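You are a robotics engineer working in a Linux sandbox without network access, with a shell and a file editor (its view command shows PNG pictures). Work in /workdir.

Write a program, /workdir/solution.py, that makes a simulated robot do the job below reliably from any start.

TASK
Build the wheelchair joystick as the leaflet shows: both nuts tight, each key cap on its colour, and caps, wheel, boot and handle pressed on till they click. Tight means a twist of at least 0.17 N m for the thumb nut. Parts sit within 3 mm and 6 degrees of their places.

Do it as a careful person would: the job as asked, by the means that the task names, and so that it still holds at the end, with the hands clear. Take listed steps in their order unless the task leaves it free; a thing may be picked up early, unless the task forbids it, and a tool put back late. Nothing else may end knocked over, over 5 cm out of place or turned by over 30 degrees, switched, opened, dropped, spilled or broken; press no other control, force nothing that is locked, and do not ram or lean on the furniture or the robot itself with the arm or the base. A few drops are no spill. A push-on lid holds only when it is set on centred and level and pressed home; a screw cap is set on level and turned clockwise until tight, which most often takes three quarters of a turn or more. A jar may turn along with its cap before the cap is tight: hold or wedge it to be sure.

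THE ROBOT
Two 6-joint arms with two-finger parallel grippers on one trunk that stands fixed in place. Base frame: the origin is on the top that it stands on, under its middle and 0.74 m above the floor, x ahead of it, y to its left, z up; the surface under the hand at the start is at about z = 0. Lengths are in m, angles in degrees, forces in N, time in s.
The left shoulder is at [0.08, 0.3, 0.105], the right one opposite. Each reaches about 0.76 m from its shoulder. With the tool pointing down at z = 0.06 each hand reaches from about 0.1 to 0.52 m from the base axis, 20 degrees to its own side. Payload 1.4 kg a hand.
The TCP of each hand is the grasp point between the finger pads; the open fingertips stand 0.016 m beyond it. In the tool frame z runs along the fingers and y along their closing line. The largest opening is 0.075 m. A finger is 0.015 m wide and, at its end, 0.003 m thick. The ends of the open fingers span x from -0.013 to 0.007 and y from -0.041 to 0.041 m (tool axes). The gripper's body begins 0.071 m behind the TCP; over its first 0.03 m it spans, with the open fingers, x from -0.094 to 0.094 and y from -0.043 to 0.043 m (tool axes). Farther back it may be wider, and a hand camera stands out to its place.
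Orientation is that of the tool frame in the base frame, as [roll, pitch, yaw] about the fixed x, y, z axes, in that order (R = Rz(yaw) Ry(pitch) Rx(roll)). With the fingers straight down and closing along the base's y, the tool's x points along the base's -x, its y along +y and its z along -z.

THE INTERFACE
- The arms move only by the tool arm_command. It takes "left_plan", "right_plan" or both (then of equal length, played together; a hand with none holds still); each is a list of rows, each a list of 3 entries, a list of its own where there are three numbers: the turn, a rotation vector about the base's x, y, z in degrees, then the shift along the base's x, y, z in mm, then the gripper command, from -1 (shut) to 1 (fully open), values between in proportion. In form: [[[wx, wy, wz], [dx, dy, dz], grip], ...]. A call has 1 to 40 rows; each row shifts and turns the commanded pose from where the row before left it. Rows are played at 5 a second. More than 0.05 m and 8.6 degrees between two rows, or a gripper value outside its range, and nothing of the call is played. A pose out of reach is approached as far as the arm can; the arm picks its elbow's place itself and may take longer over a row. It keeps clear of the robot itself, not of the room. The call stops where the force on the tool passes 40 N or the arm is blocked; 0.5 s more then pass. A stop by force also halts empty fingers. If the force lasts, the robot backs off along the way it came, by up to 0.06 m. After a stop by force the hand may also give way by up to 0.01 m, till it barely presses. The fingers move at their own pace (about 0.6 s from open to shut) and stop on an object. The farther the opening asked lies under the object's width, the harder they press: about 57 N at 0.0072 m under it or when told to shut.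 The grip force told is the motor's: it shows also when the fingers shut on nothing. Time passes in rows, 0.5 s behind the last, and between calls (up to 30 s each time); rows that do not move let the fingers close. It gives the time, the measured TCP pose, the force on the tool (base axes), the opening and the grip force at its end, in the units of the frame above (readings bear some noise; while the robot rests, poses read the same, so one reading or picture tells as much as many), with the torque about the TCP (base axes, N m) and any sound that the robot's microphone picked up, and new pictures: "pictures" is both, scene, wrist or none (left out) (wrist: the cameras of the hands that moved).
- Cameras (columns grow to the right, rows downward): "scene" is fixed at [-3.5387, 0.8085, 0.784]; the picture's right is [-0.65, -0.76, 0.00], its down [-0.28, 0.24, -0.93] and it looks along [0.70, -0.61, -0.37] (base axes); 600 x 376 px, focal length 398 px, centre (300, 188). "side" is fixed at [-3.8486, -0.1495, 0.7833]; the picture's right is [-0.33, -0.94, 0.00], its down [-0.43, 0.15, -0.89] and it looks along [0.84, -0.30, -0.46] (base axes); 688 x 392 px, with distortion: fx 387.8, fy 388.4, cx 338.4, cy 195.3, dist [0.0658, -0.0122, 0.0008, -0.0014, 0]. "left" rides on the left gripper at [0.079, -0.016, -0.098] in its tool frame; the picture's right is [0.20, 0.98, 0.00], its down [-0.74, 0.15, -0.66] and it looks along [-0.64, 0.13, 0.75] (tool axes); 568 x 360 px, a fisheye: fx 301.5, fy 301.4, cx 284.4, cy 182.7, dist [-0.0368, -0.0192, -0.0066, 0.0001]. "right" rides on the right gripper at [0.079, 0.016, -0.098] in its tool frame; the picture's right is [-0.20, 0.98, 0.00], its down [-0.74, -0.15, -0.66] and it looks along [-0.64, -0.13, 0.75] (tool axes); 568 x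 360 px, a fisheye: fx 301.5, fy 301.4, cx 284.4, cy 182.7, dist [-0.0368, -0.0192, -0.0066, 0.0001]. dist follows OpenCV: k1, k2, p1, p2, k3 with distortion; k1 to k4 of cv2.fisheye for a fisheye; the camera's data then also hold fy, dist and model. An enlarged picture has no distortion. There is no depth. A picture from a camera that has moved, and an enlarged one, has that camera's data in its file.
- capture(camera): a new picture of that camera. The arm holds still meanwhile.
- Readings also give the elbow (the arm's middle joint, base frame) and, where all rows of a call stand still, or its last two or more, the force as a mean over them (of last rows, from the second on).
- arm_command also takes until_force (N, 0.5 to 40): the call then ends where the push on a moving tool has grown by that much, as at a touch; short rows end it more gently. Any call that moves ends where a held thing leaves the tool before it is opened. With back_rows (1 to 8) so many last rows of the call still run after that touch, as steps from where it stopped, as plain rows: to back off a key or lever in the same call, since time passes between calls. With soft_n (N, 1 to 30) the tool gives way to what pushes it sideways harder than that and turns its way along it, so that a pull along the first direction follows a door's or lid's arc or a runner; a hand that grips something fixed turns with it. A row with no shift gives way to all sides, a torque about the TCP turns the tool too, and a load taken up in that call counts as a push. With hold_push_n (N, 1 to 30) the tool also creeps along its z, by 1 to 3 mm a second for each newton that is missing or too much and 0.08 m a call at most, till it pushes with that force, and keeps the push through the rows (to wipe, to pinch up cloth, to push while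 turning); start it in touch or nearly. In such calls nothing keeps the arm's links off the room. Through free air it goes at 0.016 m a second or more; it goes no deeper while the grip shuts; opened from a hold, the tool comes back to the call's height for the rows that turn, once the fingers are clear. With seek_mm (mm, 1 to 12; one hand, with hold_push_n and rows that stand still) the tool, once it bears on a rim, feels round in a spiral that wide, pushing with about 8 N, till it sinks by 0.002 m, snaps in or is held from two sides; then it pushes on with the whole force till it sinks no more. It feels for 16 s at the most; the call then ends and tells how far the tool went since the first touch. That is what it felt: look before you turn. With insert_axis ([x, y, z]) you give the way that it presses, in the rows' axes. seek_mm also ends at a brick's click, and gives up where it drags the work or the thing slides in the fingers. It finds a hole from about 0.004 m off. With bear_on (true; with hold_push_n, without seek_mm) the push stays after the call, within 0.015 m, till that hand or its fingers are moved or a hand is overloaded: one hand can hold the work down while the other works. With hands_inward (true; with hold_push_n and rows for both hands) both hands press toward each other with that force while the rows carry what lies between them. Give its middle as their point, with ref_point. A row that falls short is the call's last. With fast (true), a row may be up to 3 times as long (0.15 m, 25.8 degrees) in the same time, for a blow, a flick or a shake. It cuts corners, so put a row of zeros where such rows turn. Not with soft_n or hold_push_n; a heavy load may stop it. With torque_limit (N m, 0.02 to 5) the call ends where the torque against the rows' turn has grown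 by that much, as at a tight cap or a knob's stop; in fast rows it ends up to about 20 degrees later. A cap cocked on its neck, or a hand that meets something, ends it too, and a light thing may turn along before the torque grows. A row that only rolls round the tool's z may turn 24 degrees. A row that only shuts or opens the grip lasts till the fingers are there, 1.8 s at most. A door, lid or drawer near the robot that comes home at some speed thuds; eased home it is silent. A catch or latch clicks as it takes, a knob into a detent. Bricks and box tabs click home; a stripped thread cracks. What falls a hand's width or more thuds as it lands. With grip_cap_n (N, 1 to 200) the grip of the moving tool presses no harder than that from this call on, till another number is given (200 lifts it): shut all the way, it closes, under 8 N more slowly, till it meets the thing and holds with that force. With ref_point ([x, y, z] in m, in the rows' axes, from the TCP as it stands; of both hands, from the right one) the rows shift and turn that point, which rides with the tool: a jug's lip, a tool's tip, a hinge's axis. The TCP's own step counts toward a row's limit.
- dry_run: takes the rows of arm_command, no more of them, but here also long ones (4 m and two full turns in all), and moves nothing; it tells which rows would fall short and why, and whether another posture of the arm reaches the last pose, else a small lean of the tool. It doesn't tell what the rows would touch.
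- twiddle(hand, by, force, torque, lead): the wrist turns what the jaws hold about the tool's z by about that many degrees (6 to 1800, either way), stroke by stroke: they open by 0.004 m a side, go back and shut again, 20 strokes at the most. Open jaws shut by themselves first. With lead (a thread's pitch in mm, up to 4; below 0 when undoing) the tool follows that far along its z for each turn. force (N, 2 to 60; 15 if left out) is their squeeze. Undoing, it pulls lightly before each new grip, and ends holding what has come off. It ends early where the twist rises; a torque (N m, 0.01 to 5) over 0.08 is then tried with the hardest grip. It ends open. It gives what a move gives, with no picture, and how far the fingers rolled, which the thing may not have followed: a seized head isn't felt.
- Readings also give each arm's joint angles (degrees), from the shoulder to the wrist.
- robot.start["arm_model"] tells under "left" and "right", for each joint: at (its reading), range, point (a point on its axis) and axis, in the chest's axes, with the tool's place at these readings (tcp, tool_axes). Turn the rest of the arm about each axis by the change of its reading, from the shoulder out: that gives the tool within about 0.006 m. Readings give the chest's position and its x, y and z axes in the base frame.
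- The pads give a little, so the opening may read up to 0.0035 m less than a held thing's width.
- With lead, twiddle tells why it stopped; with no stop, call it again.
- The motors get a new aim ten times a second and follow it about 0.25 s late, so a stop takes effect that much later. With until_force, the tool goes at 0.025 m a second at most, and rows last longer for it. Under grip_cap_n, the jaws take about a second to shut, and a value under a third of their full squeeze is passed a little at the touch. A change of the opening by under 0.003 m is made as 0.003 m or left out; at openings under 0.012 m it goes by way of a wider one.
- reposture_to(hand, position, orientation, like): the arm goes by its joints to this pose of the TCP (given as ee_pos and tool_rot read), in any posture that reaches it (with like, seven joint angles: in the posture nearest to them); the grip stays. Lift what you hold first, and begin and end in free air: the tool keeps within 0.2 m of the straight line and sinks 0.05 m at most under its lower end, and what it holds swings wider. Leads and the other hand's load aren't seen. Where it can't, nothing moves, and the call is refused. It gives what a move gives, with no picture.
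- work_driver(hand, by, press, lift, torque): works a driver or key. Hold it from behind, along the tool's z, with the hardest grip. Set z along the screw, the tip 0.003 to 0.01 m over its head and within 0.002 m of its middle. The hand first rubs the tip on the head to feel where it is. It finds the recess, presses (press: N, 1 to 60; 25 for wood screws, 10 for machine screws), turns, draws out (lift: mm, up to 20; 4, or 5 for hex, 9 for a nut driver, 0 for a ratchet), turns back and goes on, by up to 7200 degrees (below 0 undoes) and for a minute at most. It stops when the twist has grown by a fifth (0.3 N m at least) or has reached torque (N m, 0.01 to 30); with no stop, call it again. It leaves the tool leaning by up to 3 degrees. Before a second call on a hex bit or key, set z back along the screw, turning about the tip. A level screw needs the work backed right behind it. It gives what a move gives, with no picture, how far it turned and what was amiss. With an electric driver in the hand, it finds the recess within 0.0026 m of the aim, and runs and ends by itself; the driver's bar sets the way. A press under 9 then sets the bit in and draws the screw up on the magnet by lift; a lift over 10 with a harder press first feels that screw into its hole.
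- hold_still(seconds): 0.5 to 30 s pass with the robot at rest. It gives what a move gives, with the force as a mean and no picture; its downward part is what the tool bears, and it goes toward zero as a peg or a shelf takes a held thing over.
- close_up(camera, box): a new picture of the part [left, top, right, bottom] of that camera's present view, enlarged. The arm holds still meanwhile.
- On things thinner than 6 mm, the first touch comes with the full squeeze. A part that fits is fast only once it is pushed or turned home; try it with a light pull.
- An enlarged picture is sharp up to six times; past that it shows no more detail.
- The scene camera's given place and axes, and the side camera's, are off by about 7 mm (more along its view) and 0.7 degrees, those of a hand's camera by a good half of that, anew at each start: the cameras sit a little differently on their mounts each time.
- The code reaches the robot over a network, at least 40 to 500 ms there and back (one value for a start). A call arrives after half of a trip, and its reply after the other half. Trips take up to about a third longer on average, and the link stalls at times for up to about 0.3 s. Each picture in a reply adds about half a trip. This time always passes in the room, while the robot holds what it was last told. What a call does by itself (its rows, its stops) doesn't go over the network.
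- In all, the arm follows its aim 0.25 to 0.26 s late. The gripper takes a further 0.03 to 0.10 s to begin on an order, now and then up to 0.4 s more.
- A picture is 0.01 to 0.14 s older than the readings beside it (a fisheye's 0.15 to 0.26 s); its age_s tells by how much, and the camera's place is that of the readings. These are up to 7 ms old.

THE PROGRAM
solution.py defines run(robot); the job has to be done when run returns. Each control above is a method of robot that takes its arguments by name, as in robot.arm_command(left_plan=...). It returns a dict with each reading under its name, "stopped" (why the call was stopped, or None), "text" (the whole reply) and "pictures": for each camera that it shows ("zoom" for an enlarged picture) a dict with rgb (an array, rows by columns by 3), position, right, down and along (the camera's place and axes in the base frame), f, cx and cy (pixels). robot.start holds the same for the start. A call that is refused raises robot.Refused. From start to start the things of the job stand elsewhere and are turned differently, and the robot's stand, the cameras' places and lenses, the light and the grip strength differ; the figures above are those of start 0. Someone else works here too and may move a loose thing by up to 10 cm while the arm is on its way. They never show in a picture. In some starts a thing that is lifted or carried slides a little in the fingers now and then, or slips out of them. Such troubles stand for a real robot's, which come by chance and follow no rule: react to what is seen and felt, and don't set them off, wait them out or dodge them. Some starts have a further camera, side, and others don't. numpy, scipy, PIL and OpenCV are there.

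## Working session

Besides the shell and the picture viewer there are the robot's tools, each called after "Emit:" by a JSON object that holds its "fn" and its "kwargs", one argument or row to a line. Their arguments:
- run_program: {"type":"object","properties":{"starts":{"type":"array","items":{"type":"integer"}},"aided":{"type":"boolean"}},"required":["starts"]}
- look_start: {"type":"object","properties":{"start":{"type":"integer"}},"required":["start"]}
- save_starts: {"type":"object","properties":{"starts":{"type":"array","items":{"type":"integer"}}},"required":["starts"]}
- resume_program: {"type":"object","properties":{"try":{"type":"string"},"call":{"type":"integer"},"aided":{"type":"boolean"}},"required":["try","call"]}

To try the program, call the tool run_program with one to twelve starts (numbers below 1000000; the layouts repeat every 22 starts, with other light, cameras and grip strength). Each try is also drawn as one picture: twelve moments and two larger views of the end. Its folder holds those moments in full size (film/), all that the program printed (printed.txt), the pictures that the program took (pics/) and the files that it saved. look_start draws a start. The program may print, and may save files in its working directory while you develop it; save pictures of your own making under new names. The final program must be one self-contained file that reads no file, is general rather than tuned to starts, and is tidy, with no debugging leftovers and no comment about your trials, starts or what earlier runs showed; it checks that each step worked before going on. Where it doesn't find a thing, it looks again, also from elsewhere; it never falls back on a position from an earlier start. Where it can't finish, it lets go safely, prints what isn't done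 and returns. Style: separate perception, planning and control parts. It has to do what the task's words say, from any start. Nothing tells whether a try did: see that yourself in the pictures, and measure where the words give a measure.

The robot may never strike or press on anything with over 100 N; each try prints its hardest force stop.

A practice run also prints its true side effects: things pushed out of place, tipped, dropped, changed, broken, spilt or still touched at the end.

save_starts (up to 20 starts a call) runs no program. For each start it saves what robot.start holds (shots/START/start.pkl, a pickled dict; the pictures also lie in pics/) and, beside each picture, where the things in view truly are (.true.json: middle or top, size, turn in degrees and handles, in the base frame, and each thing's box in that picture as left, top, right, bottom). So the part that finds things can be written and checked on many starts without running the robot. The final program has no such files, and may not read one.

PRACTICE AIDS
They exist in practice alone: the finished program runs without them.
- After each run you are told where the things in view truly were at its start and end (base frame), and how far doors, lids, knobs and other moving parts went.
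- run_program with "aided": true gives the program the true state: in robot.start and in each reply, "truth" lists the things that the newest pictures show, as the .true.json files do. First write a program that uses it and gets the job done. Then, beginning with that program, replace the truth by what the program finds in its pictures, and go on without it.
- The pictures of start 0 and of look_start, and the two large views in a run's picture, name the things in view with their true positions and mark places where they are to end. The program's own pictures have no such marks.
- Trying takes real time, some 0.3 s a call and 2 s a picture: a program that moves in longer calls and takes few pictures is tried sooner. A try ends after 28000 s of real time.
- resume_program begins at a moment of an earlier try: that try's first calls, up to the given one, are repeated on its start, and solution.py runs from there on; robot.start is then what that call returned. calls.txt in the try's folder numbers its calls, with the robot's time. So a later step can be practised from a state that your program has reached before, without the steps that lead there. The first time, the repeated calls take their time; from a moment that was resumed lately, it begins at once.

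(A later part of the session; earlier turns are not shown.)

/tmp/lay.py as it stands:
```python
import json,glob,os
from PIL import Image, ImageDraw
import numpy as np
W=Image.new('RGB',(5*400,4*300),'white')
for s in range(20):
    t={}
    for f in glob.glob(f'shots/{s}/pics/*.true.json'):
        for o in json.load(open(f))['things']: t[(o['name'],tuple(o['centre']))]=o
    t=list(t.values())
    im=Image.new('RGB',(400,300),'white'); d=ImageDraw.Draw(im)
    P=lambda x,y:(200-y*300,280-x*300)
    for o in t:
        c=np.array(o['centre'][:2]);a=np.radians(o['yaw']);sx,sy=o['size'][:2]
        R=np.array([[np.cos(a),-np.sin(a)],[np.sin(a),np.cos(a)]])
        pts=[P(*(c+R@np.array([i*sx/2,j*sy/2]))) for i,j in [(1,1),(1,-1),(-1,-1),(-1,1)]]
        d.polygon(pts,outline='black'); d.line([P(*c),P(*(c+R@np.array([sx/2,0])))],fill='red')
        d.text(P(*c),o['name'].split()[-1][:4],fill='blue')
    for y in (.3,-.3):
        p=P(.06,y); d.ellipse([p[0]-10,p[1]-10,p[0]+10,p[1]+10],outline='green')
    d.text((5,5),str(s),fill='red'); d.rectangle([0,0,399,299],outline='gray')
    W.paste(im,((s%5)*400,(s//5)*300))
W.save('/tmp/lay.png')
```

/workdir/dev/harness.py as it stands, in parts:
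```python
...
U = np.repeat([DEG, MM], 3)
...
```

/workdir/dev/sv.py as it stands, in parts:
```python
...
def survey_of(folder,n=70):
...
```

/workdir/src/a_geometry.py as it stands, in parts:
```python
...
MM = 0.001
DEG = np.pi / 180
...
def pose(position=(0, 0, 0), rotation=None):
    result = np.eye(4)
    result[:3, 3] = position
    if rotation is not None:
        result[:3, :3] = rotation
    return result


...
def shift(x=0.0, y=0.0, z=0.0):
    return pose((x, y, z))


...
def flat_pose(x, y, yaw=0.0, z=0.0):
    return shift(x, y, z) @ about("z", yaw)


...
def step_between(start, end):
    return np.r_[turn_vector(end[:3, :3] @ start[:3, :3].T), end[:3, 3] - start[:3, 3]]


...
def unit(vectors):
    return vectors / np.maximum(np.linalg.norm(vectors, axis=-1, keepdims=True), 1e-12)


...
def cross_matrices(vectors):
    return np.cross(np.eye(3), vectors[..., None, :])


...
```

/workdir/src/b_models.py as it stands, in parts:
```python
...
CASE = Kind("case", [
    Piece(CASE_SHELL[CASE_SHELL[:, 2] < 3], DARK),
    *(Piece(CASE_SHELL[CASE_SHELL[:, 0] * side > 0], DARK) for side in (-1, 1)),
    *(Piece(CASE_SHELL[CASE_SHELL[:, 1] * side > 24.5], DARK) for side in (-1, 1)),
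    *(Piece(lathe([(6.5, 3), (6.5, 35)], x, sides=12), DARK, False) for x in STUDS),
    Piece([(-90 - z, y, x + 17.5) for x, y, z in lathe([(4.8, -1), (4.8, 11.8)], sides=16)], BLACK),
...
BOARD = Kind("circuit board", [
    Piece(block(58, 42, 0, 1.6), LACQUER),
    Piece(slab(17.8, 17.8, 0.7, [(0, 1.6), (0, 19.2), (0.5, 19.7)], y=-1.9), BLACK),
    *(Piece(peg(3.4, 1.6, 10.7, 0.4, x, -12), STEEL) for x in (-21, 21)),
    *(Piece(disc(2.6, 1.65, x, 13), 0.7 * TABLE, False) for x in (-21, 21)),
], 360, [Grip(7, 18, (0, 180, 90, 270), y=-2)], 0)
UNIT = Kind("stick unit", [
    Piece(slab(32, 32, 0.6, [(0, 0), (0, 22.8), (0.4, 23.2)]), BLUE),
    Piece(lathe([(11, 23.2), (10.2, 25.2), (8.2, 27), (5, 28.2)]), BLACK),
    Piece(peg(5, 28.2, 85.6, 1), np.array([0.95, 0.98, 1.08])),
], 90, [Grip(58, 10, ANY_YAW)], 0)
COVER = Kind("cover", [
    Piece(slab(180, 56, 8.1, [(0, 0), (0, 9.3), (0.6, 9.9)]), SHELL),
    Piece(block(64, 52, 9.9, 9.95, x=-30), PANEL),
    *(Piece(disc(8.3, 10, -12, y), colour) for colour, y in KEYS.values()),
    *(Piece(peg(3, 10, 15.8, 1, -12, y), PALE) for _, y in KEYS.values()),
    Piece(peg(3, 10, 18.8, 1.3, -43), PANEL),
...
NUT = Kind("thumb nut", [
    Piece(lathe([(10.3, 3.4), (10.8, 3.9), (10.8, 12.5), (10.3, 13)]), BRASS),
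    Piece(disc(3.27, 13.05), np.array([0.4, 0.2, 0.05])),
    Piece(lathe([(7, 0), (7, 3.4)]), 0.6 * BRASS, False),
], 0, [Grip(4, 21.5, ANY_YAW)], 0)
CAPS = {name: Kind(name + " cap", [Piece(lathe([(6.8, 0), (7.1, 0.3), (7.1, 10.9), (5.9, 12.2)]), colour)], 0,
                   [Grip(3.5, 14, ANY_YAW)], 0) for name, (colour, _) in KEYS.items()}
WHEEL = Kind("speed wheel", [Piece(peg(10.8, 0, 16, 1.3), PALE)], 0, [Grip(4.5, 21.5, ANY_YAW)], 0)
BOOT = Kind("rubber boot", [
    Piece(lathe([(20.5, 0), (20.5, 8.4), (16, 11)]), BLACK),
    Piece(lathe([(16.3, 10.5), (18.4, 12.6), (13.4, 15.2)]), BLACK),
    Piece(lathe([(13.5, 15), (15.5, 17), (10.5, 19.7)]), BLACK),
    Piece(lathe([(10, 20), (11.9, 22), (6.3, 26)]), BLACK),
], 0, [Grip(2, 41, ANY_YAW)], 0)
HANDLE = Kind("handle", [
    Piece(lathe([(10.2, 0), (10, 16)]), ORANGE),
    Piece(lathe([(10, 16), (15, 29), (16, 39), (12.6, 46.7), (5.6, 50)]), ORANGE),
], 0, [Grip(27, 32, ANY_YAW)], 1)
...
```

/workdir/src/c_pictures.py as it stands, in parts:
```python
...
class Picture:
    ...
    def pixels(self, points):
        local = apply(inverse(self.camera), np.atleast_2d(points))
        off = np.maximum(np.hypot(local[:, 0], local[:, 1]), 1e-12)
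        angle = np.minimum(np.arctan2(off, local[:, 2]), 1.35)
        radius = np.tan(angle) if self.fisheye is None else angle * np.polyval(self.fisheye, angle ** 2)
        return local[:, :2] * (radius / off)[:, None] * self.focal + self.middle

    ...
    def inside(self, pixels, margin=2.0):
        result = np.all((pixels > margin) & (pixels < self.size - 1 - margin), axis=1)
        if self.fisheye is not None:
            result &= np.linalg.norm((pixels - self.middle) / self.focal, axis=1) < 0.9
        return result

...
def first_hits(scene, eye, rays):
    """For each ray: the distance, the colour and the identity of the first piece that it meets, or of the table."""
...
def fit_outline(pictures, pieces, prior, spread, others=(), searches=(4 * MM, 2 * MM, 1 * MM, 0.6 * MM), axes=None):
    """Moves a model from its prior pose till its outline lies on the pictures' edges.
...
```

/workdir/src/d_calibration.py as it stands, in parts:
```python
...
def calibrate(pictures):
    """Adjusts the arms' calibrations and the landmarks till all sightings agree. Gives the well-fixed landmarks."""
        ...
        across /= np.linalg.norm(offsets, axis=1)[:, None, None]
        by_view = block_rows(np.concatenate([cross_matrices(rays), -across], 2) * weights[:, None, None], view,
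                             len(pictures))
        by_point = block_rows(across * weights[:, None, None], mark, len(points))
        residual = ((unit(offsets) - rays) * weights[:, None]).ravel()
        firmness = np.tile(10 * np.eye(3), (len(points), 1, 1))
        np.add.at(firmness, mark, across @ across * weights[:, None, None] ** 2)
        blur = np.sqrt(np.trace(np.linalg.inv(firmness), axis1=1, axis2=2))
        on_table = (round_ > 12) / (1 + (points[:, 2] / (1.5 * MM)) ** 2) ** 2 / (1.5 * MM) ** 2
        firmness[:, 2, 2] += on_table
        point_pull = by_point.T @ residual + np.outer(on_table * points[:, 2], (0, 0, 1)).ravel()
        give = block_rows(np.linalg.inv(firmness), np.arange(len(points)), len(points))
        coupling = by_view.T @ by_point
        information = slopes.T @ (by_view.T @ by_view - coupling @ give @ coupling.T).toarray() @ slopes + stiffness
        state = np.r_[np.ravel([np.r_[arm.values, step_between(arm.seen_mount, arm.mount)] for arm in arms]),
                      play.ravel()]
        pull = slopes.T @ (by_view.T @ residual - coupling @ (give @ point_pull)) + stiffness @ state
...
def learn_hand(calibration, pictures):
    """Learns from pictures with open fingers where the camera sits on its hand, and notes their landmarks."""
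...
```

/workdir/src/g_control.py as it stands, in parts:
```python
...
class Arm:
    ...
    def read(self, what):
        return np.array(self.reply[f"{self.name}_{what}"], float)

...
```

```bash
cd /workdir; cat src/f_planning.py src/g_control.py src/h_job.py; cat dev/harness.py dev/env.py dev/sv.py dev/x_survey.py
```

```text
# ======================================================================================================================
# Planning: where a hand can be, and how it gets there
# ======================================================================================================================

TRAVEL_HEIGHT = 0.15


def stance(arm, bearing, radius, height, lean=0.0, sway=0.0, roll=0.0):
    """A tool pose round an arm's base. The bearing counts toward the other arm; the lean is outward."""
    inward = -np.sign(arm.linkage.base[1])
    return (flat_pose(*arm.linkage.base[:2], bearing * inward, height) @ shift(radius) @ about("y", -lean)
            @ about("x", sway) @ DOWN @ about("z", roll))


def reach(arm, tool, margin=2.0):
    """The motor angles for a tool pose, or None if a joint would come near its end or the elbow near straight."""
    angles = arm.calibration.motor_angles(tool)
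    if angles is None or angles[2] < arm.linkage.crank + 12 * DEG:
        return None
    low, high = arm.linkage.limits.T
    return angles if np.all((angles > low + margin * DEG) & (angles < high - margin * DEG)) else None


def straight(arm, start, end):
    """Motor angles along a straight line of the tool, or None if any of it is out of reach."""
    step = step_between(start, end)
    count = int(max(np.linalg.norm(step[3:]) / (12 * MM), np.linalg.norm(step[:3]) / (4 * DEG))) + 1
    path = [reach(arm, nudge(start, step * k / count), 0.5) for k in range(1, count + 1)]
    return None if any(angles is None for angles in path) else path


def least_gap(points, obstacles):
    middle = points.mean(0)
    size = np.linalg.norm(points - middle, axis=1).max()
    least = 0.05
    for pieces, frame in obstacles:
        local, centre = apply(inverse(frame), points), apply(inverse(frame), middle)
        for piece in pieces:
            if np.linalg.norm(centre - piece.centre) - piece.radius - size < least:
                near = local[np.linalg.norm(local - piece.centre, axis=1) < piece.radius + least]
                if len(near):
                    least = min(least, piece.gap(near).min())
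    return least


def clearance(world, arm, angles, points, ignore=()):
    """How far the arm, and these points that ride with its tool, are from everything but the table."""
    tool, joints, _ = arm.linkage.joints(angles + arm.calibration.error(angles))
    obstacles = world.obstacles(arm, ignore)
    links = np.r_[np.linspace(joints[2], joints[3], 6), [joints[4], apply(tool, (-0.044, 0, -0.125))]]
    fixed = [(pieces, frame) for pieces, frame in obstacles if pieces is not world.pedestals[arm.name][0]]
    limbs = min(min(piece.gap(apply(inverse(frame), links)).min() for piece in pieces) for pieces, frame in fixed
                if len(pieces) == 1)
    return min(least_gap(apply(tool, points), obstacles), limbs - 0.045)


def raised(arm, tool):
    """The highest pose straight above the tool's that the arm reaches, up to the height for travel."""
    best = tool
    for rise in np.arange(0.01, TRAVEL_HEIGHT - tool[2, 3] + 0.005, 0.01):
        if reach(arm, shift(z=rise) @ tool) is None:
            break
        best = shift(z=rise) @ tool
    return best


def route(world, arm, goal, margin=15 * MM):
    """Motor angles that take the tool up, over everything and down to the goal; None if there is no way."""
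    start = arm.aimed
    top, over = raised(arm, start), raised(arm, goal)
    up, down = straight(arm, start, top) or [arm.aim_angles], straight(arm, over, goal)
    first, last = up[-1], reach(arm, over, 0.5)
    if down is None or last is None:
        return None
    ways = [[first, last]]
    for swing, (radius, height, lean) in itertools.product((0, 25, -25), ((0.19, 0.17, 12), (0.14, 0.21, 24))):
        hub = arm.linkage.angles(stance(arm, 0, radius, height, lean))
        ways.append([first, *(np.r_[end[0] + swing * DEG, hub[1:5], end[5]] for end in (first, last)), last])
    points, best = arm.outline_points(), (2 * MM, None)
    for way in ways:
        path = [angles for a, b in zip(way, way[1:])
                for angles in np.linspace(a, b, 2 + int(np.abs(b - a).max() / (4 * DEG)))[1:]]
        gaps = [min(clearance(world, arm, angles, points),
                    apply(arm.calibration.true_tool(angles), points)[:, 2].min() - 25 * MM) for angles in path]
        if min(gaps) >= margin:
            return up + path + down
        if min(gaps) > best[0]:
            best = min(gaps), up + path + down
    return best[1]


# ======================================================================================================================
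# Control: moving one arm
# ======================================================================================================================

class Arm:
    """One arm with its gripper and camera. Poses given to it and read from it are true ones, not the motors'."""

    def __init__(self, robot, name):
        self.robot, self.name, self.reply = robot, name, robot.start
        self.linkage = Linkage(robot.start["arm_model"][name], np.array(robot.start["chest position"]))
        self.lens = Picture(robot.start["pictures"][name])
        self.calibration = Calibration(self.linkage, inverse(self.told) @ self.lens.told)
        self.aim = self.told
        self.opening = OPEN
        self.held = self.hold = None
        self.sounds = []

    def read(self, what):
        return np.array(self.reply[f"{self.name}_{what}"], float)

    @property
    def told(self):
        return pose(self.read("ee_pos"), Rotation.from_euler("xyz", self.read("tool_rot"), degrees=True).as_matrix())

    @property
    def width(self):
        return float(self.read("width"))

    @property
    def aim_angles(self):
        return self.linkage.angles(self.aim)

    @property
    def aimed(self):
        return self.calibration.true_tool(self.aim_angles)

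    @property
    def tool(self):
        return self.calibration.true_tool(self.linkage.angles(self.told))

    def outline_points(self):
        points = hand_points(max(self.width, 0))
        return points if self.held is None else np.r_[points, apply(self.hold, self.held.kind.skin)]

    def take(self, reply):
        """Keeps a reply's readings. Tells why the call was stopped, if it was."""
        self.reply = reply
        log(self.name, "reply", note(self))  # DEBUG
        if reply["stopped"]:
            self.aim = self.told
        return reply["stopped"]

    def play(self, aims, **options):
        """Plays one row for each motor pose."""
        for first in range(0, len(aims), 40):
            rows = []
            for aim in aims[first:first + 40]:
                step, self.aim = step_between(self.aim, aim), aim
                rows.append([(step[:3] / DEG).tolist(), (step[3:] / MM).tolist(), 2 * self.opening / OPEN - 1])
            if self.take(self.robot.arm_command(**{f"{self.name}_plan": rows}, **options)):
                return self.reply["stopped"]
        return None

    def follow(self, path, pace=1.0, rest=2, **options):
        """Follows a path of motor angles, starting and ending gently, then rests for some rows."""
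        path = np.array([self.aim_angles] + list(path))
        tools = [self.linkage.tool(angles) for angles in path]
        steps = np.array([step_between(a, b) for a, b in zip(tools, tools[1:])])
        lengths = np.maximum(np.linalg.norm(steps[:, 3:], axis=1) / 0.03, np.linalg.norm(steps[:, :3], axis=1) / 0.12)
        marks = np.r_[0, np.cumsum(lengths / pace + 1e-9)]
        ramp = [0.25, 0.5, 0.75] if marks[-1] > 2 else []
        rows = np.r_[ramp, np.ones(int(np.ceil(max(marks[-1] - 2 * sum(ramp), 0)))), ramp[::-1]]
        times = np.cumsum(rows) / rows.sum() * marks[-1]
        aims = [self.linkage.tool(np.array([np.interp(t, marks, column) for column in path.T])) for t in times]
        return self.play(aims + aims[-1:] * rest, **options)

    def slide(self, goal, pace=0.5, rest=2, **options):
        """Moves the tool in a straight line."""
        path = straight(self, self.aimed, goal)
        if path is None:
            raise Setback("a straight move is out of reach")
        return self.follow(path, pace, rest, **options)

    def set_opening(self, opening, rows=2, **options):
        self.opening = float(np.clip(opening, 0, OPEN))
        return self.play([self.aim] * rows, **options)

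    def snap(self, points=None):
        """A picture from the hand's camera: the whole view, or enlarged round some points."""
        box = None
        if points is not None:
            self.lens.camera = self.tool @ self.calibration.mount
            pixels = np.clip(self.lens.pixels(points), 0, self.lens.size)
            low, high = pixels.min(0) - 6, pixels.max(0) + 6
            side = max((high - low).max(), 90)
            if side < 300:
                corner = np.clip((low + high - side) / 2, 0, self.lens.size - side - 1)
                box = [int(value) for value in np.r_[corner, corner + side]]
        if box is None:
            picture = Picture(self.robot.capture(camera=self.name)["pictures"][self.name])
        else:
            picture = Picture(self.robot.close_up(camera=self.name, box=box)["pictures"]["zoom"])
        picture.calibration, picture.opening, picture.told_tool = self.calibration, self.width, self.told
        self.calibration.place(picture)
        if self.calibration.table_colour is not None:
            weigh_light(picture)
        return picture


# ======================================================================================================================
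# The job
# ======================================================================================================================

SURVEY = [(0.17, 0.14, 5, 0, 35), (0.16, 0.22, 25, 15, 0), (0.28, 0.135, 8, 0, -80),
          (0.17, 0.14, 5, 0, -35), (0.16, 0.22, 25, -15, 0), (0.3, 0.135, 8, 0, 70)]


class Job:
    def __init__(self, robot):
        self.right, self.left = self.arms = Arm(robot, "right"), Arm(robot, "left")
        self.world = World(self.arms)

    def travel(self, arm, goal, margin=15 * MM):
        path = route(self.world, arm, goal, margin)
        if path is None:
            raise Setback("there is no free way for the hand")
        if arm.follow(path, rest=3):
            raise Setback("the hand was stopped on its way")

    def look_round(self, arm, bearings, margin):
        """Pictures from many postures along a ring round the arm's base."""
        pictures = []
        for bearing, (radius, *rest) in zip(bearings, itertools.cycle(SURVEY)):
            for shorter in (0, 0.04, 0.08, 0.14):
                goal = stance(arm, bearing, radius - shorter, *rest)
                angles = reach(arm, goal)
                if angles is None or clearance(self.world, arm, angles, arm.outline_points()) < margin:
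                    continue
                try:
                    self.travel(arm, goal, margin)
                except Setback:
                    continue
                pictures.append(arm.snap())
                break
        return pictures

    def park(self, arm):
        self.travel(arm, stance(arm, -25, 0.15, 0.16, 10))

    def survey(self):
        self.right.slide(stance(self.right, 0, 0.25, 0.14, 5))
        pictures = []
        for arm, bearings, margin in ((self.right, np.linspace(-95, 100, 17), 0.015),
                                      (self.left, np.linspace(-45, 100, 13), 0.04)):
            own = self.look_round(arm, bearings, margin)
            learn_hand(arm.calibration, own)
            pictures += own
            self.world.leaflet = find_leaflet(calibrate(pictures))
            self.park(arm)
        self.pictures = pictures


# ---- development harness (not in the final file)
import os, pickle, time, traceback, glob, json
cv2.setNumThreads(1)
np.set_printoptions(precision=2, suppress=True, linewidth=250)
U = np.repeat([DEG, MM], 3)
_LOG = {'f': None, 'n': 0}
def log(*a):
    s = ' '.join(f'{x:.3f}' if isinstance(x, (float, np.floating)) else str(x) for x in a)
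    if _LOG['f']: _LOG['f'].write(f"[{_LOG['n']}] {s}\n"); _LOG['f'].flush()
    elif not _LOG.get('quiet'): print(s)
def note(arm):
    r = arm.reply
    extra = {k: v for k, v in r.items() if not k.startswith(('left_', 'right_', 'chest', 'left j', 'right j')) and k not in ('text', 'pictures', 'truth', 'clock', 'stopped', 'arm_model')}
    return f"t={r['clock']} z={arm.tool[2,3]/MM:.1f} lag={step_between(arm.aim, arm.told)/U} F={arm.read('force')} Tz={arm.read('wrist_torque')} w={arm.width/MM:.0f} gf={arm.read('grasp_force')} stop={r['stopped']} {extra or ''}"
class Recorder:
    def __init__(s, robot, first=0):
        s.robot, s.start, s.Refused = robot, robot.start, robot.Refused
        s.f = open('calls.pkl', 'wb'); _LOG['f'] = open('log.txt', 'w'); _LOG['n'] = first; s.truth = {}
        pickle.dump(('start', {}, robot.start), s.f); s.last = robot.start
    def __getattr__(s, name):
        def call(**k):
            _LOG['n'] += 1
            r = getattr(s.robot, name)(**k); s.last = r
            pickle.dump((name, k, r), s.f); s.f.flush()
            return r
        return call
class Replay:
    class Refused(Exception): pass
    def __init__(s, folder):
        s.f = open(folder + '/calls.pkl', 'rb'); s.start = pickle.load(s.f)[2]
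    def __getattr__(s, name):
        def call(**k):
            n, _, r = pickle.load(s.f); _LOG['n'] += 1; s.last = r
            if n != name: raise EOFError(f'replay diverged at {_LOG["n"]}: {n} vs {name}')
            return r
        return call
def calls(folder):
    f = open(folder + '/calls.pkl', 'rb')
    while True:
        try: yield pickle.load(f)
        except EOFError: return
import os
os.environ['OMP_NUM_THREADS']=os.environ['OPENBLAS_NUM_THREADS']='1'
import glob,pickle,sys,time,json
for _f in sorted(glob.glob('/workdir/src/*.py')): exec(compile(open(_f).read(),_f,'exec'))
exec(open('/workdir/dev/harness.py').read())
exec(open('/workdir/dev/mont.py').read().split('if __name__')[0]); exec(open('/workdir/dev/plot.py').read())
np.set_printoptions(precision=2,suppress=True,linewidth=200)
def toolpose(r,h): return pose(r[h+'_ee_pos'],Rotation.from_euler('xyz',r[h+'_tool_rot'],degrees=True).as_matrix())
def rectify(pic,frame,xr,yr,ppm=6,grid=10,gain=1.8):
    xs=np.arange(xr[0],xr[1],1/ppm); ys=np.arange(yr[1],yr[0],-1/ppm); X,Y=np.meshgrid(xs,ys)
    uv=pic.pixels(apply(frame,np.c_[X.ravel(),Y.ravel(),0*X.ravel()]*MM)).reshape(*X.shape,2).astype('float32')
    im=cv2.remap(pic.rgb,uv,None,cv2.INTER_CUBIC); im=(255*(im/255.)**(1/gain)).astype('uint8'); o=im.copy()
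    for x in np.arange(np.ceil(xr[0]/grid)*grid,xr[1],grid):
        u=int(round((x-xr[0])*ppm)); cv2.line(o,(u,0),(u,9999),(0,255,255),1); cv2.putText(im,f'{x:.0f}',(u+1,10),0,0.33,(255,255,0))
    for y in np.arange(np.ceil(yr[0]/grid)*grid,yr[1],grid):
        u=int(round((yr[1]-y)*ppm)); cv2.line(o,(0,u),(9999,u),(0,255,255),1); cv2.putText(im,f'{y:.0f}',(0,u-1),0,0.33,(255,255,0))
    return cv2.addWeighted(im,0.75,o,0.25,0)
def overlay(pic,scene,gain=1.6,up=1,all_=False):
    im=(255*(pic.rgb/255.)**(1/gain)).astype('uint8'); im=cv2.resize(im,None,fx=up,fy=up,interpolation=cv2.INTER_CUBIC)
    for k,(pieces,fr) in enumerate(scene):
        if all_:
            for pc in pieces:
                a,b=pc.outline(apply(inverse(fr),pic.camera[:3,3]))
                for p,q in zip(a,b):
                    uv=(pic.pixels(apply(fr,np.linspace(p,q,6)))+.5)*up-.5; cv2.polylines(im,[np.int32(np.clip(uv,-3e3,3e3)*16)],False,(255,0,255),1,cv2.LINE_AA,4)
        else:
            P=visible_outline(pic,pieces,fr,scene[:k]+scene[k+1:])[0]
            if len(P):
                for u in (pic.pixels(P)+.5)*up-.5: cv2.circle(im,tuple(np.int32(u*16)),12,[(255,0,255),(0,255,255),(255,255,0),(0,255,0)][k%4],-1,cv2.LINE_AA,4)
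    return im
exec(open('/workdir/dev/env.py').read()); exec(open('/workdir/dev/lay.py').read())
def survey_of(folder,n=70):
    it=calls(folder); st=next(it)[2]
    class R: start=st
    job=Job(R); arms={a.name:a for a in job.arms}; P={'right':[],'left':[]}; T=list(st.get('truth',[]))
    for k,(name,kw,r) in enumerate(it):
        if k>n: break
        T+=r.get('truth',[])
        if name=='arm_command':
            for h in arms:
                if h+'_plan' in kw: arms[h].reply=r; arms[h].aim=arms[h].told
        elif name=='capture':
            a=arms[kw['camera']]; R.capture=staticmethod(lambda camera:r); P[a.name].append(a.snap())
    return job,P,T
def run(robot):
    t=time.process_time(); job=Job(Recorder(robot)); job.survey(); log('cpu',time.process_time()-t)
```

View /workdir/start0/pics/000_right.png

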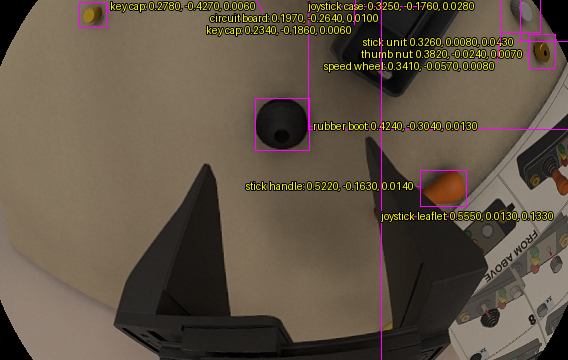

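```bash
cd /workdir; cat dev/lay.py dev/mont.py dev/plot.py; ls runs runs/009_start4; python3 - <<'E'
exec(open('/workdir/dev/sv.py').read())
job,P,T=survey_of('runs/009_start4')
d={t['name']:t for t in T}
seen=set()
for t in T:
    key=(t['name'],tuple(np.round(t.get('middle',t.get('top',[0])),2)))
    if key in seen: continue
    seen.add(key); print({k:v for k,v in t.items() if k!='box'})
E
```

```text
def layout(s):
    out=[]
    for f in sorted(glob.glob(f'/workdir/shots/{s}/pics/*.true.json')):
        for o in json.load(open(f))['things']:
            if not any(o['name']==q['name'] and o['centre']==q['centre'] for q in out): out.append(o)
    return out
def leafpiece(): return [Piece([(s,y,z) for s in (-210,210) for y,z in ((-96.5,0),(38.5,265),(96.5,0))],PALE)]
import sys,glob
from PIL import Image, ImageDraw
import numpy as np
def mont(files,out='/tmp/a.png',cols=3,w=568,gain=1.0,rot=True):
    ims=[]
    for f in files:
        im=Image.open(f).convert('RGB') if isinstance(f,str) else Image.fromarray(f)
        if gain!=1: im=Image.fromarray((255*(np.asarray(im)/255.)**(1/gain)).astype('uint8'))
        if rot: im=im.rotate(180)
        im=im.resize((w,int(im.height*w/im.width)),Image.LANCZOS)
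        if isinstance(f,str): ImageDraw.Draw(im).text((3,3),f.split('/')[-1],fill='yellow')
        ims.append(im)
    h=max(i.height for i in ims); rows=-(-len(ims)//cols)
    W=Image.new('RGB',(cols*w,rows*h))
    for i,im in enumerate(ims): W.paste(im,((i%cols)*w,(i//cols)*h))
    W.save(out)
if __name__=='__main__':
    mont(sys.argv[4:],cols=int(sys.argv[1]),w=int(sys.argv[2]),gain=float(sys.argv[3]))
import numpy as np
from PIL import Image, ImageDraw
COL=['red','blue','green','black','orange','magenta','cyan','gray']
def plots(panels,cols=3,w=560,h=330,out='/tmp/a.png'):
    W=Image.new('RGB',(cols*w,-(-len(panels)//cols)*h),'white'); d=ImageDraw.Draw(W)
    for n,(title,series) in enumerate(panels):
        ox,oy=(n%cols)*w,(n//cols)*h
        S=[(np.arange(len(s)),np.asarray(s,float)) if not isinstance(s,tuple) else (np.asarray(s[0],float),np.asarray(s[1],float)) for s in series]
        x0=min(np.nanmin(s[0]) for s in S);x1=max(np.nanmax(s[0]) for s in S)+1e-9;y0=min(np.nanmin(s[1]) for s in S);y1=max(np.nanmax(s[1]) for s in S)+1e-9
        P=lambda x,y:(ox+50+(x-x0)/(x1-x0)*(w-60),oy+h-20-(y-y0)/(y1-y0)*(h-40))
        for y in np.linspace(y0,y1,6): d.line([P(x0,y),P(x1,y)],fill='#ddd'); d.text((ox+2,P(x0,y)[1]-5),f'{y:.2f}',fill='black')
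        for x in np.linspace(x0,x1,6)[:-1]: d.text((P(x,y0)[0],oy+h-15),f'{x:.1f}',fill='black')
        d.text((ox+60,oy+3),title,fill='black')
        for s,c in zip(S,COL):
            pts=[P(x,y) for x,y in zip(*s) if np.isfinite(y)]; d.line(pts,fill=c)
            for p in pts: d.ellipse([p[0]-1.5,p[1]-1.5,p[0]+1.5,p[1]+1.5],fill=c)
    W.save(out)
runs:
002_start1
003_start1
004_start0
005_start1
005_start13
005_start3
006_start3
007_start0
008_start0
008_start1
008_start2
008_start3
009_start4
009_start5
009_start6
009_start7
009_start8
009_start9

runs/009_start4:
calls.pkl
calls.txt
film
film.png
log.txt
pics
printed.txt
solution.py
{'name': 'joystick case', 'centre': [0.258, -0.181, 0.028], 'size': [0.18, 0.056, 0.055], 'yaw': 91.0, 'tilt': 0, 'foot_top_z': [0.0, 0.055]}
{'name': 'stick unit', 'centre': [0.178, -0.142, 0.043], 'size': [0.032, 0.032, 0.086], 'yaw': -56.0, 'tilt': 0, 'foot_top_z': [0.0, 0.086]}
{'name': 'circuit board', 'centre': [0.279, -0.02, 0.01], 'size': [0.058, 0.042, 0.02], 'yaw': 92.0, 'tilt': 0, 'foot_top_z': [0.0, 0.02]}
{'name': 'joystick cover', 'centre': [0.401, 0.015, 0.01], 'size': [0.18, 0.056, 0.019], 'yaw': 116.0, 'tilt': 0, 'foot_top_z': [0.0, 0.019]}
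{'name': 'thumb nut', 'centre': [0.246, -0.617, 0.007], 'size': [0.021, 0.022, 0.013], 'yaw': -23.0, 'tilt': 0, 'foot_top_z': [0.0, 0.013]}
{'name': 'key cap', 'centre': [0.442, -0.432, 0.006], 'size': [0.014, 0.014, 0.012], 'yaw': -169.0, 'tilt': 0, 'foot_top_z': [0.0, 0.012]}
{'name': 'speed wheel', 'centre': [0.427, -0.387, 0.008], 'size': [0.022, 0.022, 0.016], 'yaw': -72.0, 'tilt': 0, 'foot_top_z': [0.0, 0.017]}
{'name': 'rubber boot', 'centre': [0.369, -0.297, 0.013], 'size': [0.041, 0.041, 0.026], 'yaw': 28.0, 'tilt': 0, 'foot_top_z': [0.0, 0.026]}
{'name': 'stick handle', 'centre': [0.135, -0.403, 0.014], 'size': [0.032, 0.032, 0.05], 'yaw': 13.0, 'tilt': 79, 'foot_top_z': [-0.006, 0.035]}
{'name': 'joystick leaflet', 'centre': [0.584, -0.163, 0.133], 'size': [0.42, 0.193, 0.265], 'yaw': -88.0, 'tilt': 0, 'foot_top_z': [0.0, 0.265]}
{'name': 'calculator', 'centre': [0.64, 0.2, 0.01], 'size': [0.1, 0.145, 0.02], 'yaw': -98.0, 'tilt': 0, 'foot_top_z': [0.0, 0.02]}
{'name': 'target ball', 'centre': [0.233, 0.592, 0.035], 'size': [0.058, 0.058, 0.058], 'yaw': -90.0, 'tilt': 0, 'foot_top_z': [0.006, 0.064]}
{'name': 'cone holder', 'centre': [0.355, 0.69, 0.011], 'size': [0.22, 0.13, 0.022], 'yaw': -90.0, 'tilt': 0, 'foot_top_z': [0.0, 0.022]}
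{'name': 'ball holder', 'centre': [0.195, 0.68, 0.006], 'size': [0.236, 0.136, 0.012], 'yaw': -90.0, 'tilt': 0, 'foot_top_z': [0.0, 0.012]}
```

```bash
cd /workdir; cat > dev/t_acc.py <<'E'
exec(open('/workdir/dev/sv.py').read())
KN={'joystick case':[CASE],'stick unit':[UNIT],'circuit board':[BOARD],'joystick cover':[COVER],'thumb nut':[NUT],'key cap':list(CAPS.values()),'speed wheel':[WHEEL],'rubber boot':[BOOT],'stick handle':[HANDLE]}
for folder in sys.argv[1:]:
    job,P,T=survey_of(folder); pics=[]
    for a in job.arms:
        if P[a.name]: learn_hand(a.calibration,P[a.name]); pics+=P[a.name]
    L=calibrate(pics)
    pickle.dump(None,open('/tmp/x','wb'))
    seen=[]
    print(folder,len(L),'play',np.std(calibrate.debug[2],0)/DEG)
    for t in T:
        if t['name'] not in KN or any(t['centre']==c for c in seen): continue
        seen.append(t['centre']); out=''
        for h in P:
            if not P[h]: continue
            best=None
            for kind in KN[t['name']]:
                if kind is HANDLE: continue
                for fl in ((0,180) if kind.period==360 else (0,)):
                    fr=flat_pose(*t['centre'][:2],t['yaw']+fl)
                    if kind is CASE: fr=fr@shift(0*MM)
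                    near=[p for p in P[h] if p.inside(p.pixels(fr[:3,3]),10)[0] and np.linalg.norm(p.camera[:3,3]-fr[:3,3])<0.5]
                    if len(near)<2: continue
                    rows=[]
                    f=fit_outline(near,kind.pieces,fr,(.1,.1,5,10,10,10),searches=np.array([8,5,3,2,1.5,1])*MM)
                    if best is None or f.support>best[0].support: best=(f,fr,len(near))
            if best: out+=f' | {h} n={best[2]} sup={best[0].support:.2f} d={step_between(best[1],best[0].pose)[2:]/U[2:]}'
        print(f"  {t['name']:15s}",t['centre'][:2],out)
E
time python3 dev/t_acc.py runs/009_start4 runs/009_start5 runs/009_start6 runs/009_start7 2>&1 | cut -c1-200
```

```text
fingers [ 8.72  0.55 -4.35] 0.770
fingers [-4.65 -2.57  0.87] 0.845
runs/009_start4 319 play [0.05 0.03 0.03 0.04 0.03 0.04]
  joystick case   [0.258, -0.181]  | right n=7 sup=0.08 d=[ 4.05 -5.9  -4.55 11.05]
  stick unit      [0.178, -0.142]  | right n=6 sup=0.20 d=[-1.49 -3.95  1.9   0.51] | left n=4 sup=0.22 d=[-0.26 -2.3   5.11  1.37]
  circuit board   [0.279, -0.02]  | right n=8 sup=0.58 d=[-1.54 -7.59 -3.66 -2.61] | left n=7 sup=0.72 d=[-0.99 -8.13 -4.32 -2.63]
  joystick cover  [0.401, 0.015]  | right n=6 sup=0.76 d=[-2.02 -6.89 -7.26 -4.09] | left n=6 sup=0.36 d=[ 1.87 -0.7  -5.6  -6.08]
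  thumb nut       [0.246, -0.617]  | right n=7 sup=0.00 d=[0. 0. 0. 0.]
  thumb nut       [0.409, -0.207]  | right n=8 sup=0.15 d=[-0.07 -1.28 -2.37 -4.97]
  key cap         [0.442, -0.432]  | right n=9 sup=0.08 d=[ -0.1  -17.59  -4.21  13.67]
  key cap         [0.341, -0.216]  | right n=9 sup=0.97 d=[ 10.17 -13.05  -6.86  -4.02]
  key cap         [0.214, -0.479]  | right n=8 sup=0.04 d=[ 0.1  -4.61 -8.38  6.16]
  speed wheel     [0.427, -0.387]  | right n=10 sup=0.28 d=[  0.02 -15.26  -9.06   8.26]
  rubber boot     [0.369, -0.297]  | right n=9 sup=0.05 d=[ 0.3   7.43  2.83 -6.68]
  stick handle    [0.135, -0.403] 
fingers [-3.12 -0.57  1.09] 0.815
fingers [ 0.68 -0.52 -4.39] 0.706
runs/009_start5 366 play [0.04 0.03 0.03 0.04 0.04 0.04]
  joystick case   [0.272, -0.135]  | right n=7 sup=0.66 d=[-1.34 -7.07 -7.08 -4.72] | left n=3 sup=0.35 d=[-0.59 -0.71 -0.65 -8.28]
  stick unit      [0.048, -0.077]  | right n=5 sup=0.63 d=[-1.94 -5.95 -2.95  0.37] | left n=3 sup=0.61 d=[-2.74 -6.64 -2.93  2.65]
  joystick cover  [0.191, -0.047]  | right n=8 sup=0.74 d=[-1.86 -5.57 -5.87 -3.03] | left n=4 sup=0.50 d=[-0.66 -6.06 -7.58 -1.53]
  key cap         [0.297, -0.296]  | right n=9 sup=0.71 d=[ -0.03 -11.19  -8.53  -3.34]
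  key cap         [0.472, -0.195]  | right n=7 sup=0.13 d=[  0.03   2.99   1.98 -13.09]
  key cap         [0.401, -0.24]  | right n=9 sup=0.07 d=[  0.09 -14.28  -6.6   11.42]
  speed wheel     [0.244, -0.339]  | right n=7 sup=0.09 d=[ 0.18 -5.08 -1.2   4.92]
  rubber boot     [0.267, -0.396]  | right n=8 sup=0.81 d=[  4.77 -13.57  -7.72  -1.52]
  stick handle    [0.442, -0.332] 
  thumb nut       [0.145, -0.31]  | right n=4 sup=0.98 d=[ -5.63 -11.16  -4.77  -0.51]
  thumb nut       [0.55, -0.428]  | right n=3 sup=0.00 d=[0. 0. 0. 0.]
  circuit board   [0.091, -0.155]  | right n=4 sup=0.89 d=[-1.38 -7.99 -4.17 -0.58] | left n=3 sup=0.86 d=[ 0.09 -7.91 -4.98  0.45]
fingers [-6.43 -0.64  0.47] 0.798
fingers [-3.75  2.21  3.57] 0.828
runs/009_start6 304 play [0.04 0.03 0.05 0.04 0.04 0.04]
  joystick case   [0.373, -0.135]  | right n=8 sup=0.61 d=[ 0.24 -5.8   2.57 -5.98]
  stick unit      [0.347, -0.048]  | right n=8 sup=0.58 d=[-1.08 -6.14  2.93 -4.33] | left n=4 sup=0.61 d=[ 0.42 -7.47  3.86 -2.72]
  joystick cover  [0.152, 0.062]  | right n=6 sup=0.85 d=[-0.33 -6.49  3.37 -1.57] | left n=3 sup=0.83 d=[ 0.17 -7.21  3.82 -0.09]
  thumb nut       [0.61, -0.164]  | right n=2 sup=0.00 d=[0. 0. 0. 0.]
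  thumb nut       [0.528, -0.459]  | right n=2 sup=0.55 d=[  0.05  -3.62   0.86 -10.51]
  key cap         [0.484, -0.318]  | right n=8 sup=0.35 d=[ 0.08 -9.48  3.66 -4.59]
  key cap         [0.26, -0.439]  | right n=8 sup=0.87 d=[-7.88 -6.41  3.02 -4.57]
  speed wheel     [0.37, -0.368]  | right n=9 sup=0.28 d=[ 0.18 -5.33  2.8   7.7 ]
  rubber boot     [0.261, -0.248]  | right n=8 sup=0.83 d=[ 1.66 -7.21  3.07 -3.65]
  stick handle    [0.441, -0.163] 
  circuit board   [0.098, -0.081]  | right n=7 sup=0.85 d=[-0.06 -6.78  4.14 -1.37] | left n=2 sup=0.90 d=[ 0.62 -7.23  2.93  0.06]
  key cap         [0.1, -0.168]  | right n=4 sup=0.98 d=[-12.71  -7.58   3.69  -1.88]
fingers [1.61 0.71 1.57] 0.816
runs/009_start7 137 play [0.05 0.04 0.05 0.07 0.07 0.04]
  joystick case   [0.263, -0.191]  | right n=5 sup=0.61 d=[ 0.72  4.93 13.49 -3.53]
  stick unit      [0.333, -0.138]  | right n=6 sup=0.25 d=[-3.05 -1.38  7.22  4.65]
  circuit board   [0.232, -0.366]  | right n=6 sup=0.22 d=[ 1.23  1.83  6.2  -1.62]
  joystick cover  [0.148, 0.028]  | right n=7 sup=0.82 d=[-0.25 -0.09 10.14  3.63]
  thumb nut       [0.269, -0.067]  | right n=8 sup=0.08 d=[ 0.46  6.78  0.14 -1.73]
  thumb nut       [0.435, -0.204]  | right n=7 sup=0.10 d=[ 0.05 10.98 12.29 -9.85]
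  key cap         [0.327, -0.3]  | right n=8 sup=0.57 d=[-0.57  4.52 15.27 -3.11]
  key cap         [0.441, -0.331]  | right n=10 sup=0.00 d=[0. 0. 0. 0.]
  key cap         [0.39, -0.235]  | right n=8 sup=0.64 d=[ 7.6   3.81 16.19 -6.62]
  speed wheel     [0.346, -0.358]  | right n=8 sup=0.20 d=[-0.29 -1.27 11.43  1.43]
  rubber boot     [0.63, -0.267]  | right n=2 sup=0.94 d=[ -0.23   4.34  23.21 -15.76]
  stick handle    [0.425, -0.267] 
real	0m50.708s
user	0m47.808s
sys	0m2.836s
```

```bash
cd /workdir; cat > dev/t_acc.py <<'E'
exec(open('/workdir/dev/sv.py').read())
src=open('/workdir/src/d_calibration.py').read()
if os.environ.get('NOPLANE'): exec(src.replace('(round_ > 12)','(round_ > 120)'))
KN={'joystick case':[CASE],'stick unit':[UNIT],'circuit board':[BOARD],'joystick cover':[COVER],'thumb nut':[NUT],'key cap':list(CAPS.values()),'speed wheel':[WHEEL],'rubber boot':[BOOT],'stick handle':[HANDLE]}
def tri(near,kind,c):
    # colour centroid search round the true place
    best=None
    for dx in (-14,-7,0,7,14):
        for dy in (-14,-7,0,7,14):
            f=fit_outline(near[:3],kind.pieces,shift(dx*MM,dy*MM,-2*MM)@c,(.1,.1,5,10,10,6),searches=np.array([5,3,1.5])*MM)
            if best is None or f.support>best.support: best=f
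            if best.support>0.75: return best
    return best
for folder in sys.argv[1:]:
    job,P,T=survey_of(folder); pics=[]
    for a in job.arms:
        if P[a.name]: learn_hand(a.calibration,P[a.name]); pics+=P[a.name]
    L=calibrate(pics)
    low=L[np.abs(L[:,2])<0.012]
    print(folder,len(L),'low',len(low),np.histogram(low[:,2]/MM,np.arange(-12,13,2))[0], 'chest',job.right.reply['chest position'])
    seen=[];A=[];B=[]
    for t in T:
        if t['name'] not in KN or any(t['centre']==c for c in seen) or t['name'] in('stick handle',): continue
        seen.append(t['centre']); best=None
        for kind in KN[t['name']]:
            for fl in ((0,180) if kind.period==360 else (0,)):
                fr=flat_pose(*t['centre'][:2],t['yaw']+fl)
                near=[p for p in pics if p.inside(p.pixels(fr[:3,3]),20)[0] and np.linalg.norm(p.camera[:3,3]-fr[:3,3])<0.45 and np.isinf(first_hits([p.hand],p.camera[:3,3],unit(fr[:3,3]-p.camera[:3,3])[None])[0][0])]
                near.sort(key=lambda p:np.linalg.norm(p.camera[:3,3]-fr[:3,3]))
                if len(near)<3: continue
                f=tri(near,kind,fr)
                f=fit_outline(near,kind.pieces,f.pose,(.1,.1,5,10,10,10),searches=np.array([3,2,1.5,1])*MM)
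                if best is None or f.support>best[0].support: best=(f,fr,len(near))
        if best and best[0].support>0.5:
            print(f"  {t['name']:15s}",t['centre'][:2],f'n={best[2]} sup={best[0].support:.2f} d={step_between(best[1],best[0].pose)[2:]/U[2:]}')
            A.append(best[1][:3,3]);B.append(best[0].pose[:3,3])
    A,B=np.array(A),np.array(B); J=np.concatenate([np.c_[-cross_matrices(a),np.eye(3)] for a in A]); x=np.linalg.lstsq(J,(B-A).ravel(),rcond=None)[0]
    print('  rigid',x/U,'res',((B-A).ravel()-J@x).reshape(-1,3).std(0)/MM)
E
(NOPLANE=1 python3 dev/t_acc.py runs/009_start4 runs/009_start5 > /tmp/o1 2>&1 &  NOPLANE=1 python3 dev/t_acc.py runs/009_start6 runs/009_start8 > /tmp/o2 2>&1; wait); cat /tmp/o1 /tmp/o2 | cut -c1-200
```

```text
fingers [ 8.72  0.55 -4.35] 0.770
fingers [-4.65 -2.57  0.87] 0.845
runs/009_start4 318 low 96 [ 0  0  2  0  3  4 10 12 10 19 18 18] chest [-0.0001, 0.0001, 0.1049]
  joystick case   [0.258, -0.181] n=5 sup=0.75 d=[ -1.96 -11.16  -4.62  -2.18]
  stick unit      [0.178, -0.142] n=6 sup=0.64 d=[ -2.19 -11.12  -2.8    2.23]
  circuit board   [0.279, -0.02] n=11 sup=0.79 d=[-1.57 -8.11 -4.18 -0.34]
  joystick cover  [0.401, 0.015] n=4 sup=0.93 d=[-1.76 -6.52 -7.18 -2.95]
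  thumb nut       [0.246, -0.617] n=7 sup=0.59 d=[  1.31 -22.64  -4.8    0.8 ]
  thumb nut       [0.409, -0.207] n=8 sup=0.99 d=[-11.87 -12.7   -7.98  -3.19]
  key cap         [0.442, -0.432] n=3 sup=0.61 d=[  0.01 -14.3  -11.25  -6.95]
  key cap         [0.341, -0.216] n=8 sup=0.99 d=[-10.73 -12.87  -6.9   -2.29]
  key cap         [0.214, -0.479] n=6 sup=0.87 d=[  2.03 -19.48  -5.25   0.24]
  speed wheel     [0.427, -0.387] n=4 sup=0.66 d=[ -4.72  -1.03 -14.79 -16.28]
  rubber boot     [0.369, -0.297] n=7 sup=0.81 d=[  3.56 -15.23  -7.57  -1.93]
  rigid [ 0.31  2.29 -1.2  -6.65 -0.24 11.39] res [4.5  2.01 3.16]
fingers [-3.12 -0.57  1.09] 0.815
fingers [ 0.68 -0.52 -4.39] 0.706
runs/009_start5 366 low 38 [ 0  0  0  0  0  1  0  6  3  6 12 10] chest [0.0001, -0.0002, 0.1051]
  joystick case   [0.272, -0.135] n=6 sup=0.75 d=[-1.22 -6.73 -7.88 -4.72]
  stick unit      [0.048, -0.077] n=7 sup=0.60 d=[-0.39 -5.83 -3.9   3.01]
  joystick cover  [0.191, -0.047] n=10 sup=0.84 d=[-1.54 -6.08 -7.25 -0.18]
  key cap         [0.297, -0.296] n=8 sup=1.00 d=[ 21.16 -11.95  -8.56  -1.75]
  key cap         [0.401, -0.24] n=8 sup=0.89 d=[ -0.54 -11.65 -10.61  -3.4 ]
  speed wheel     [0.244, -0.339] n=6 sup=0.68 d=[ 11.94 -13.11  -6.88  -0.01]
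  rubber boot     [0.267, -0.396] n=7 sup=0.83 d=[ -2.67 -13.33  -7.75  -0.39]
  thumb nut       [0.145, -0.31] n=4 sup=1.00 d=[  8.32 -11.11  -4.93   0.75]
  circuit board   [0.091, -0.155] n=5 sup=0.88 d=[-1.42 -7.77 -4.64  1.97]
  rigid [-0.34  1.26 -1.25 -4.87 -2.17  2.94] res [0.8  0.51 1.02]
fingers [-6.43 -0.64  0.47] 0.798
fingers [-3.75  2.21  3.57] 0.828
runs/009_start6 304 low 36 [ 0  0  0  1  0  0  6  2  3  2 11 11] chest [-0.0, -0.0001, 0.105]
  joystick case   [0.373, -0.135] n=8 sup=0.69 d=[-0.2  -4.98  2.36 -6.61]
  stick unit      [0.347, -0.048] n=9 sup=0.60 d=[-0.63 -6.08  2.96 -3.29]
  joystick cover  [0.152, 0.062] n=8 sup=0.86 d=[-0.12 -6.81  3.1  -0.31]
  key cap         [0.484, -0.318] n=4 sup=0.58 d=[-5.55 -7.49  3.29 -5.88]
  key cap         [0.26, -0.439] n=8 sup=0.87 d=[-6.84 -6.22  2.86 -3.68]
  rubber boot     [0.261, -0.248] n=7 sup=0.84 d=[-13.91  -7.18   3.07  -2.67]
  circuit board   [0.098, -0.081] n=7 sup=0.82 d=[ 0.05 -6.72  3.2   0.84]
  key cap         [0.1, -0.168] n=5 sup=0.91 d=[-1.56 -7.47  3.43 -0.32]
  rigid [ 0.13  0.98 -0.05 -6.47  3.25  2.07] res [0.78 0.28 0.88]
fingers [ 3.2   2.84 -8.78] 0.750
fingers [-0.2  -4.51  2.44] 0.822
runs/009_start8 257 low 68 [ 0  0  1  2  2  1  2  6 10 16 14 14] chest [0.0002, -0.0, 0.1049]
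  stick unit      [0.379, -0.319] n=7 sup=0.51 d=[ 0.27  7.6  14.06 -3.68]
  joystick cover  [0.356, 0.051] n=5 sup=0.75 d=[ 2.22 -8.93 10.02 -3.34]
  thumb nut       [0.196, -0.388] n=6 sup=0.91 d=[ 4.36 10.54  6.1  -1.23]
  key cap         [0.327, -0.292] n=7 sup=0.96 d=[-14.71   5.62  11.66  -3.77]
  key cap         [0.422, -0.193] n=7 sup=0.99 d=[-19.27   1.97  14.43  -5.96]
  rubber boot     [0.302, -0.455] n=5 sup=0.60 d=[12.99 12.52  9.88 -3.21]
  thumb nut       [0.14, -0.457] n=4 sup=0.90 d=[ 9.73 12.64  4.16 -0.26]
  circuit board   [0.158, -0.212] n=3 sup=0.71 d=[ 1.78  3.27  5.06 -0.36]
  rigid [ 0.07  1.07  2.33 -5.84 -2.14  2.92] res [0.51 0.98 0.43]
```

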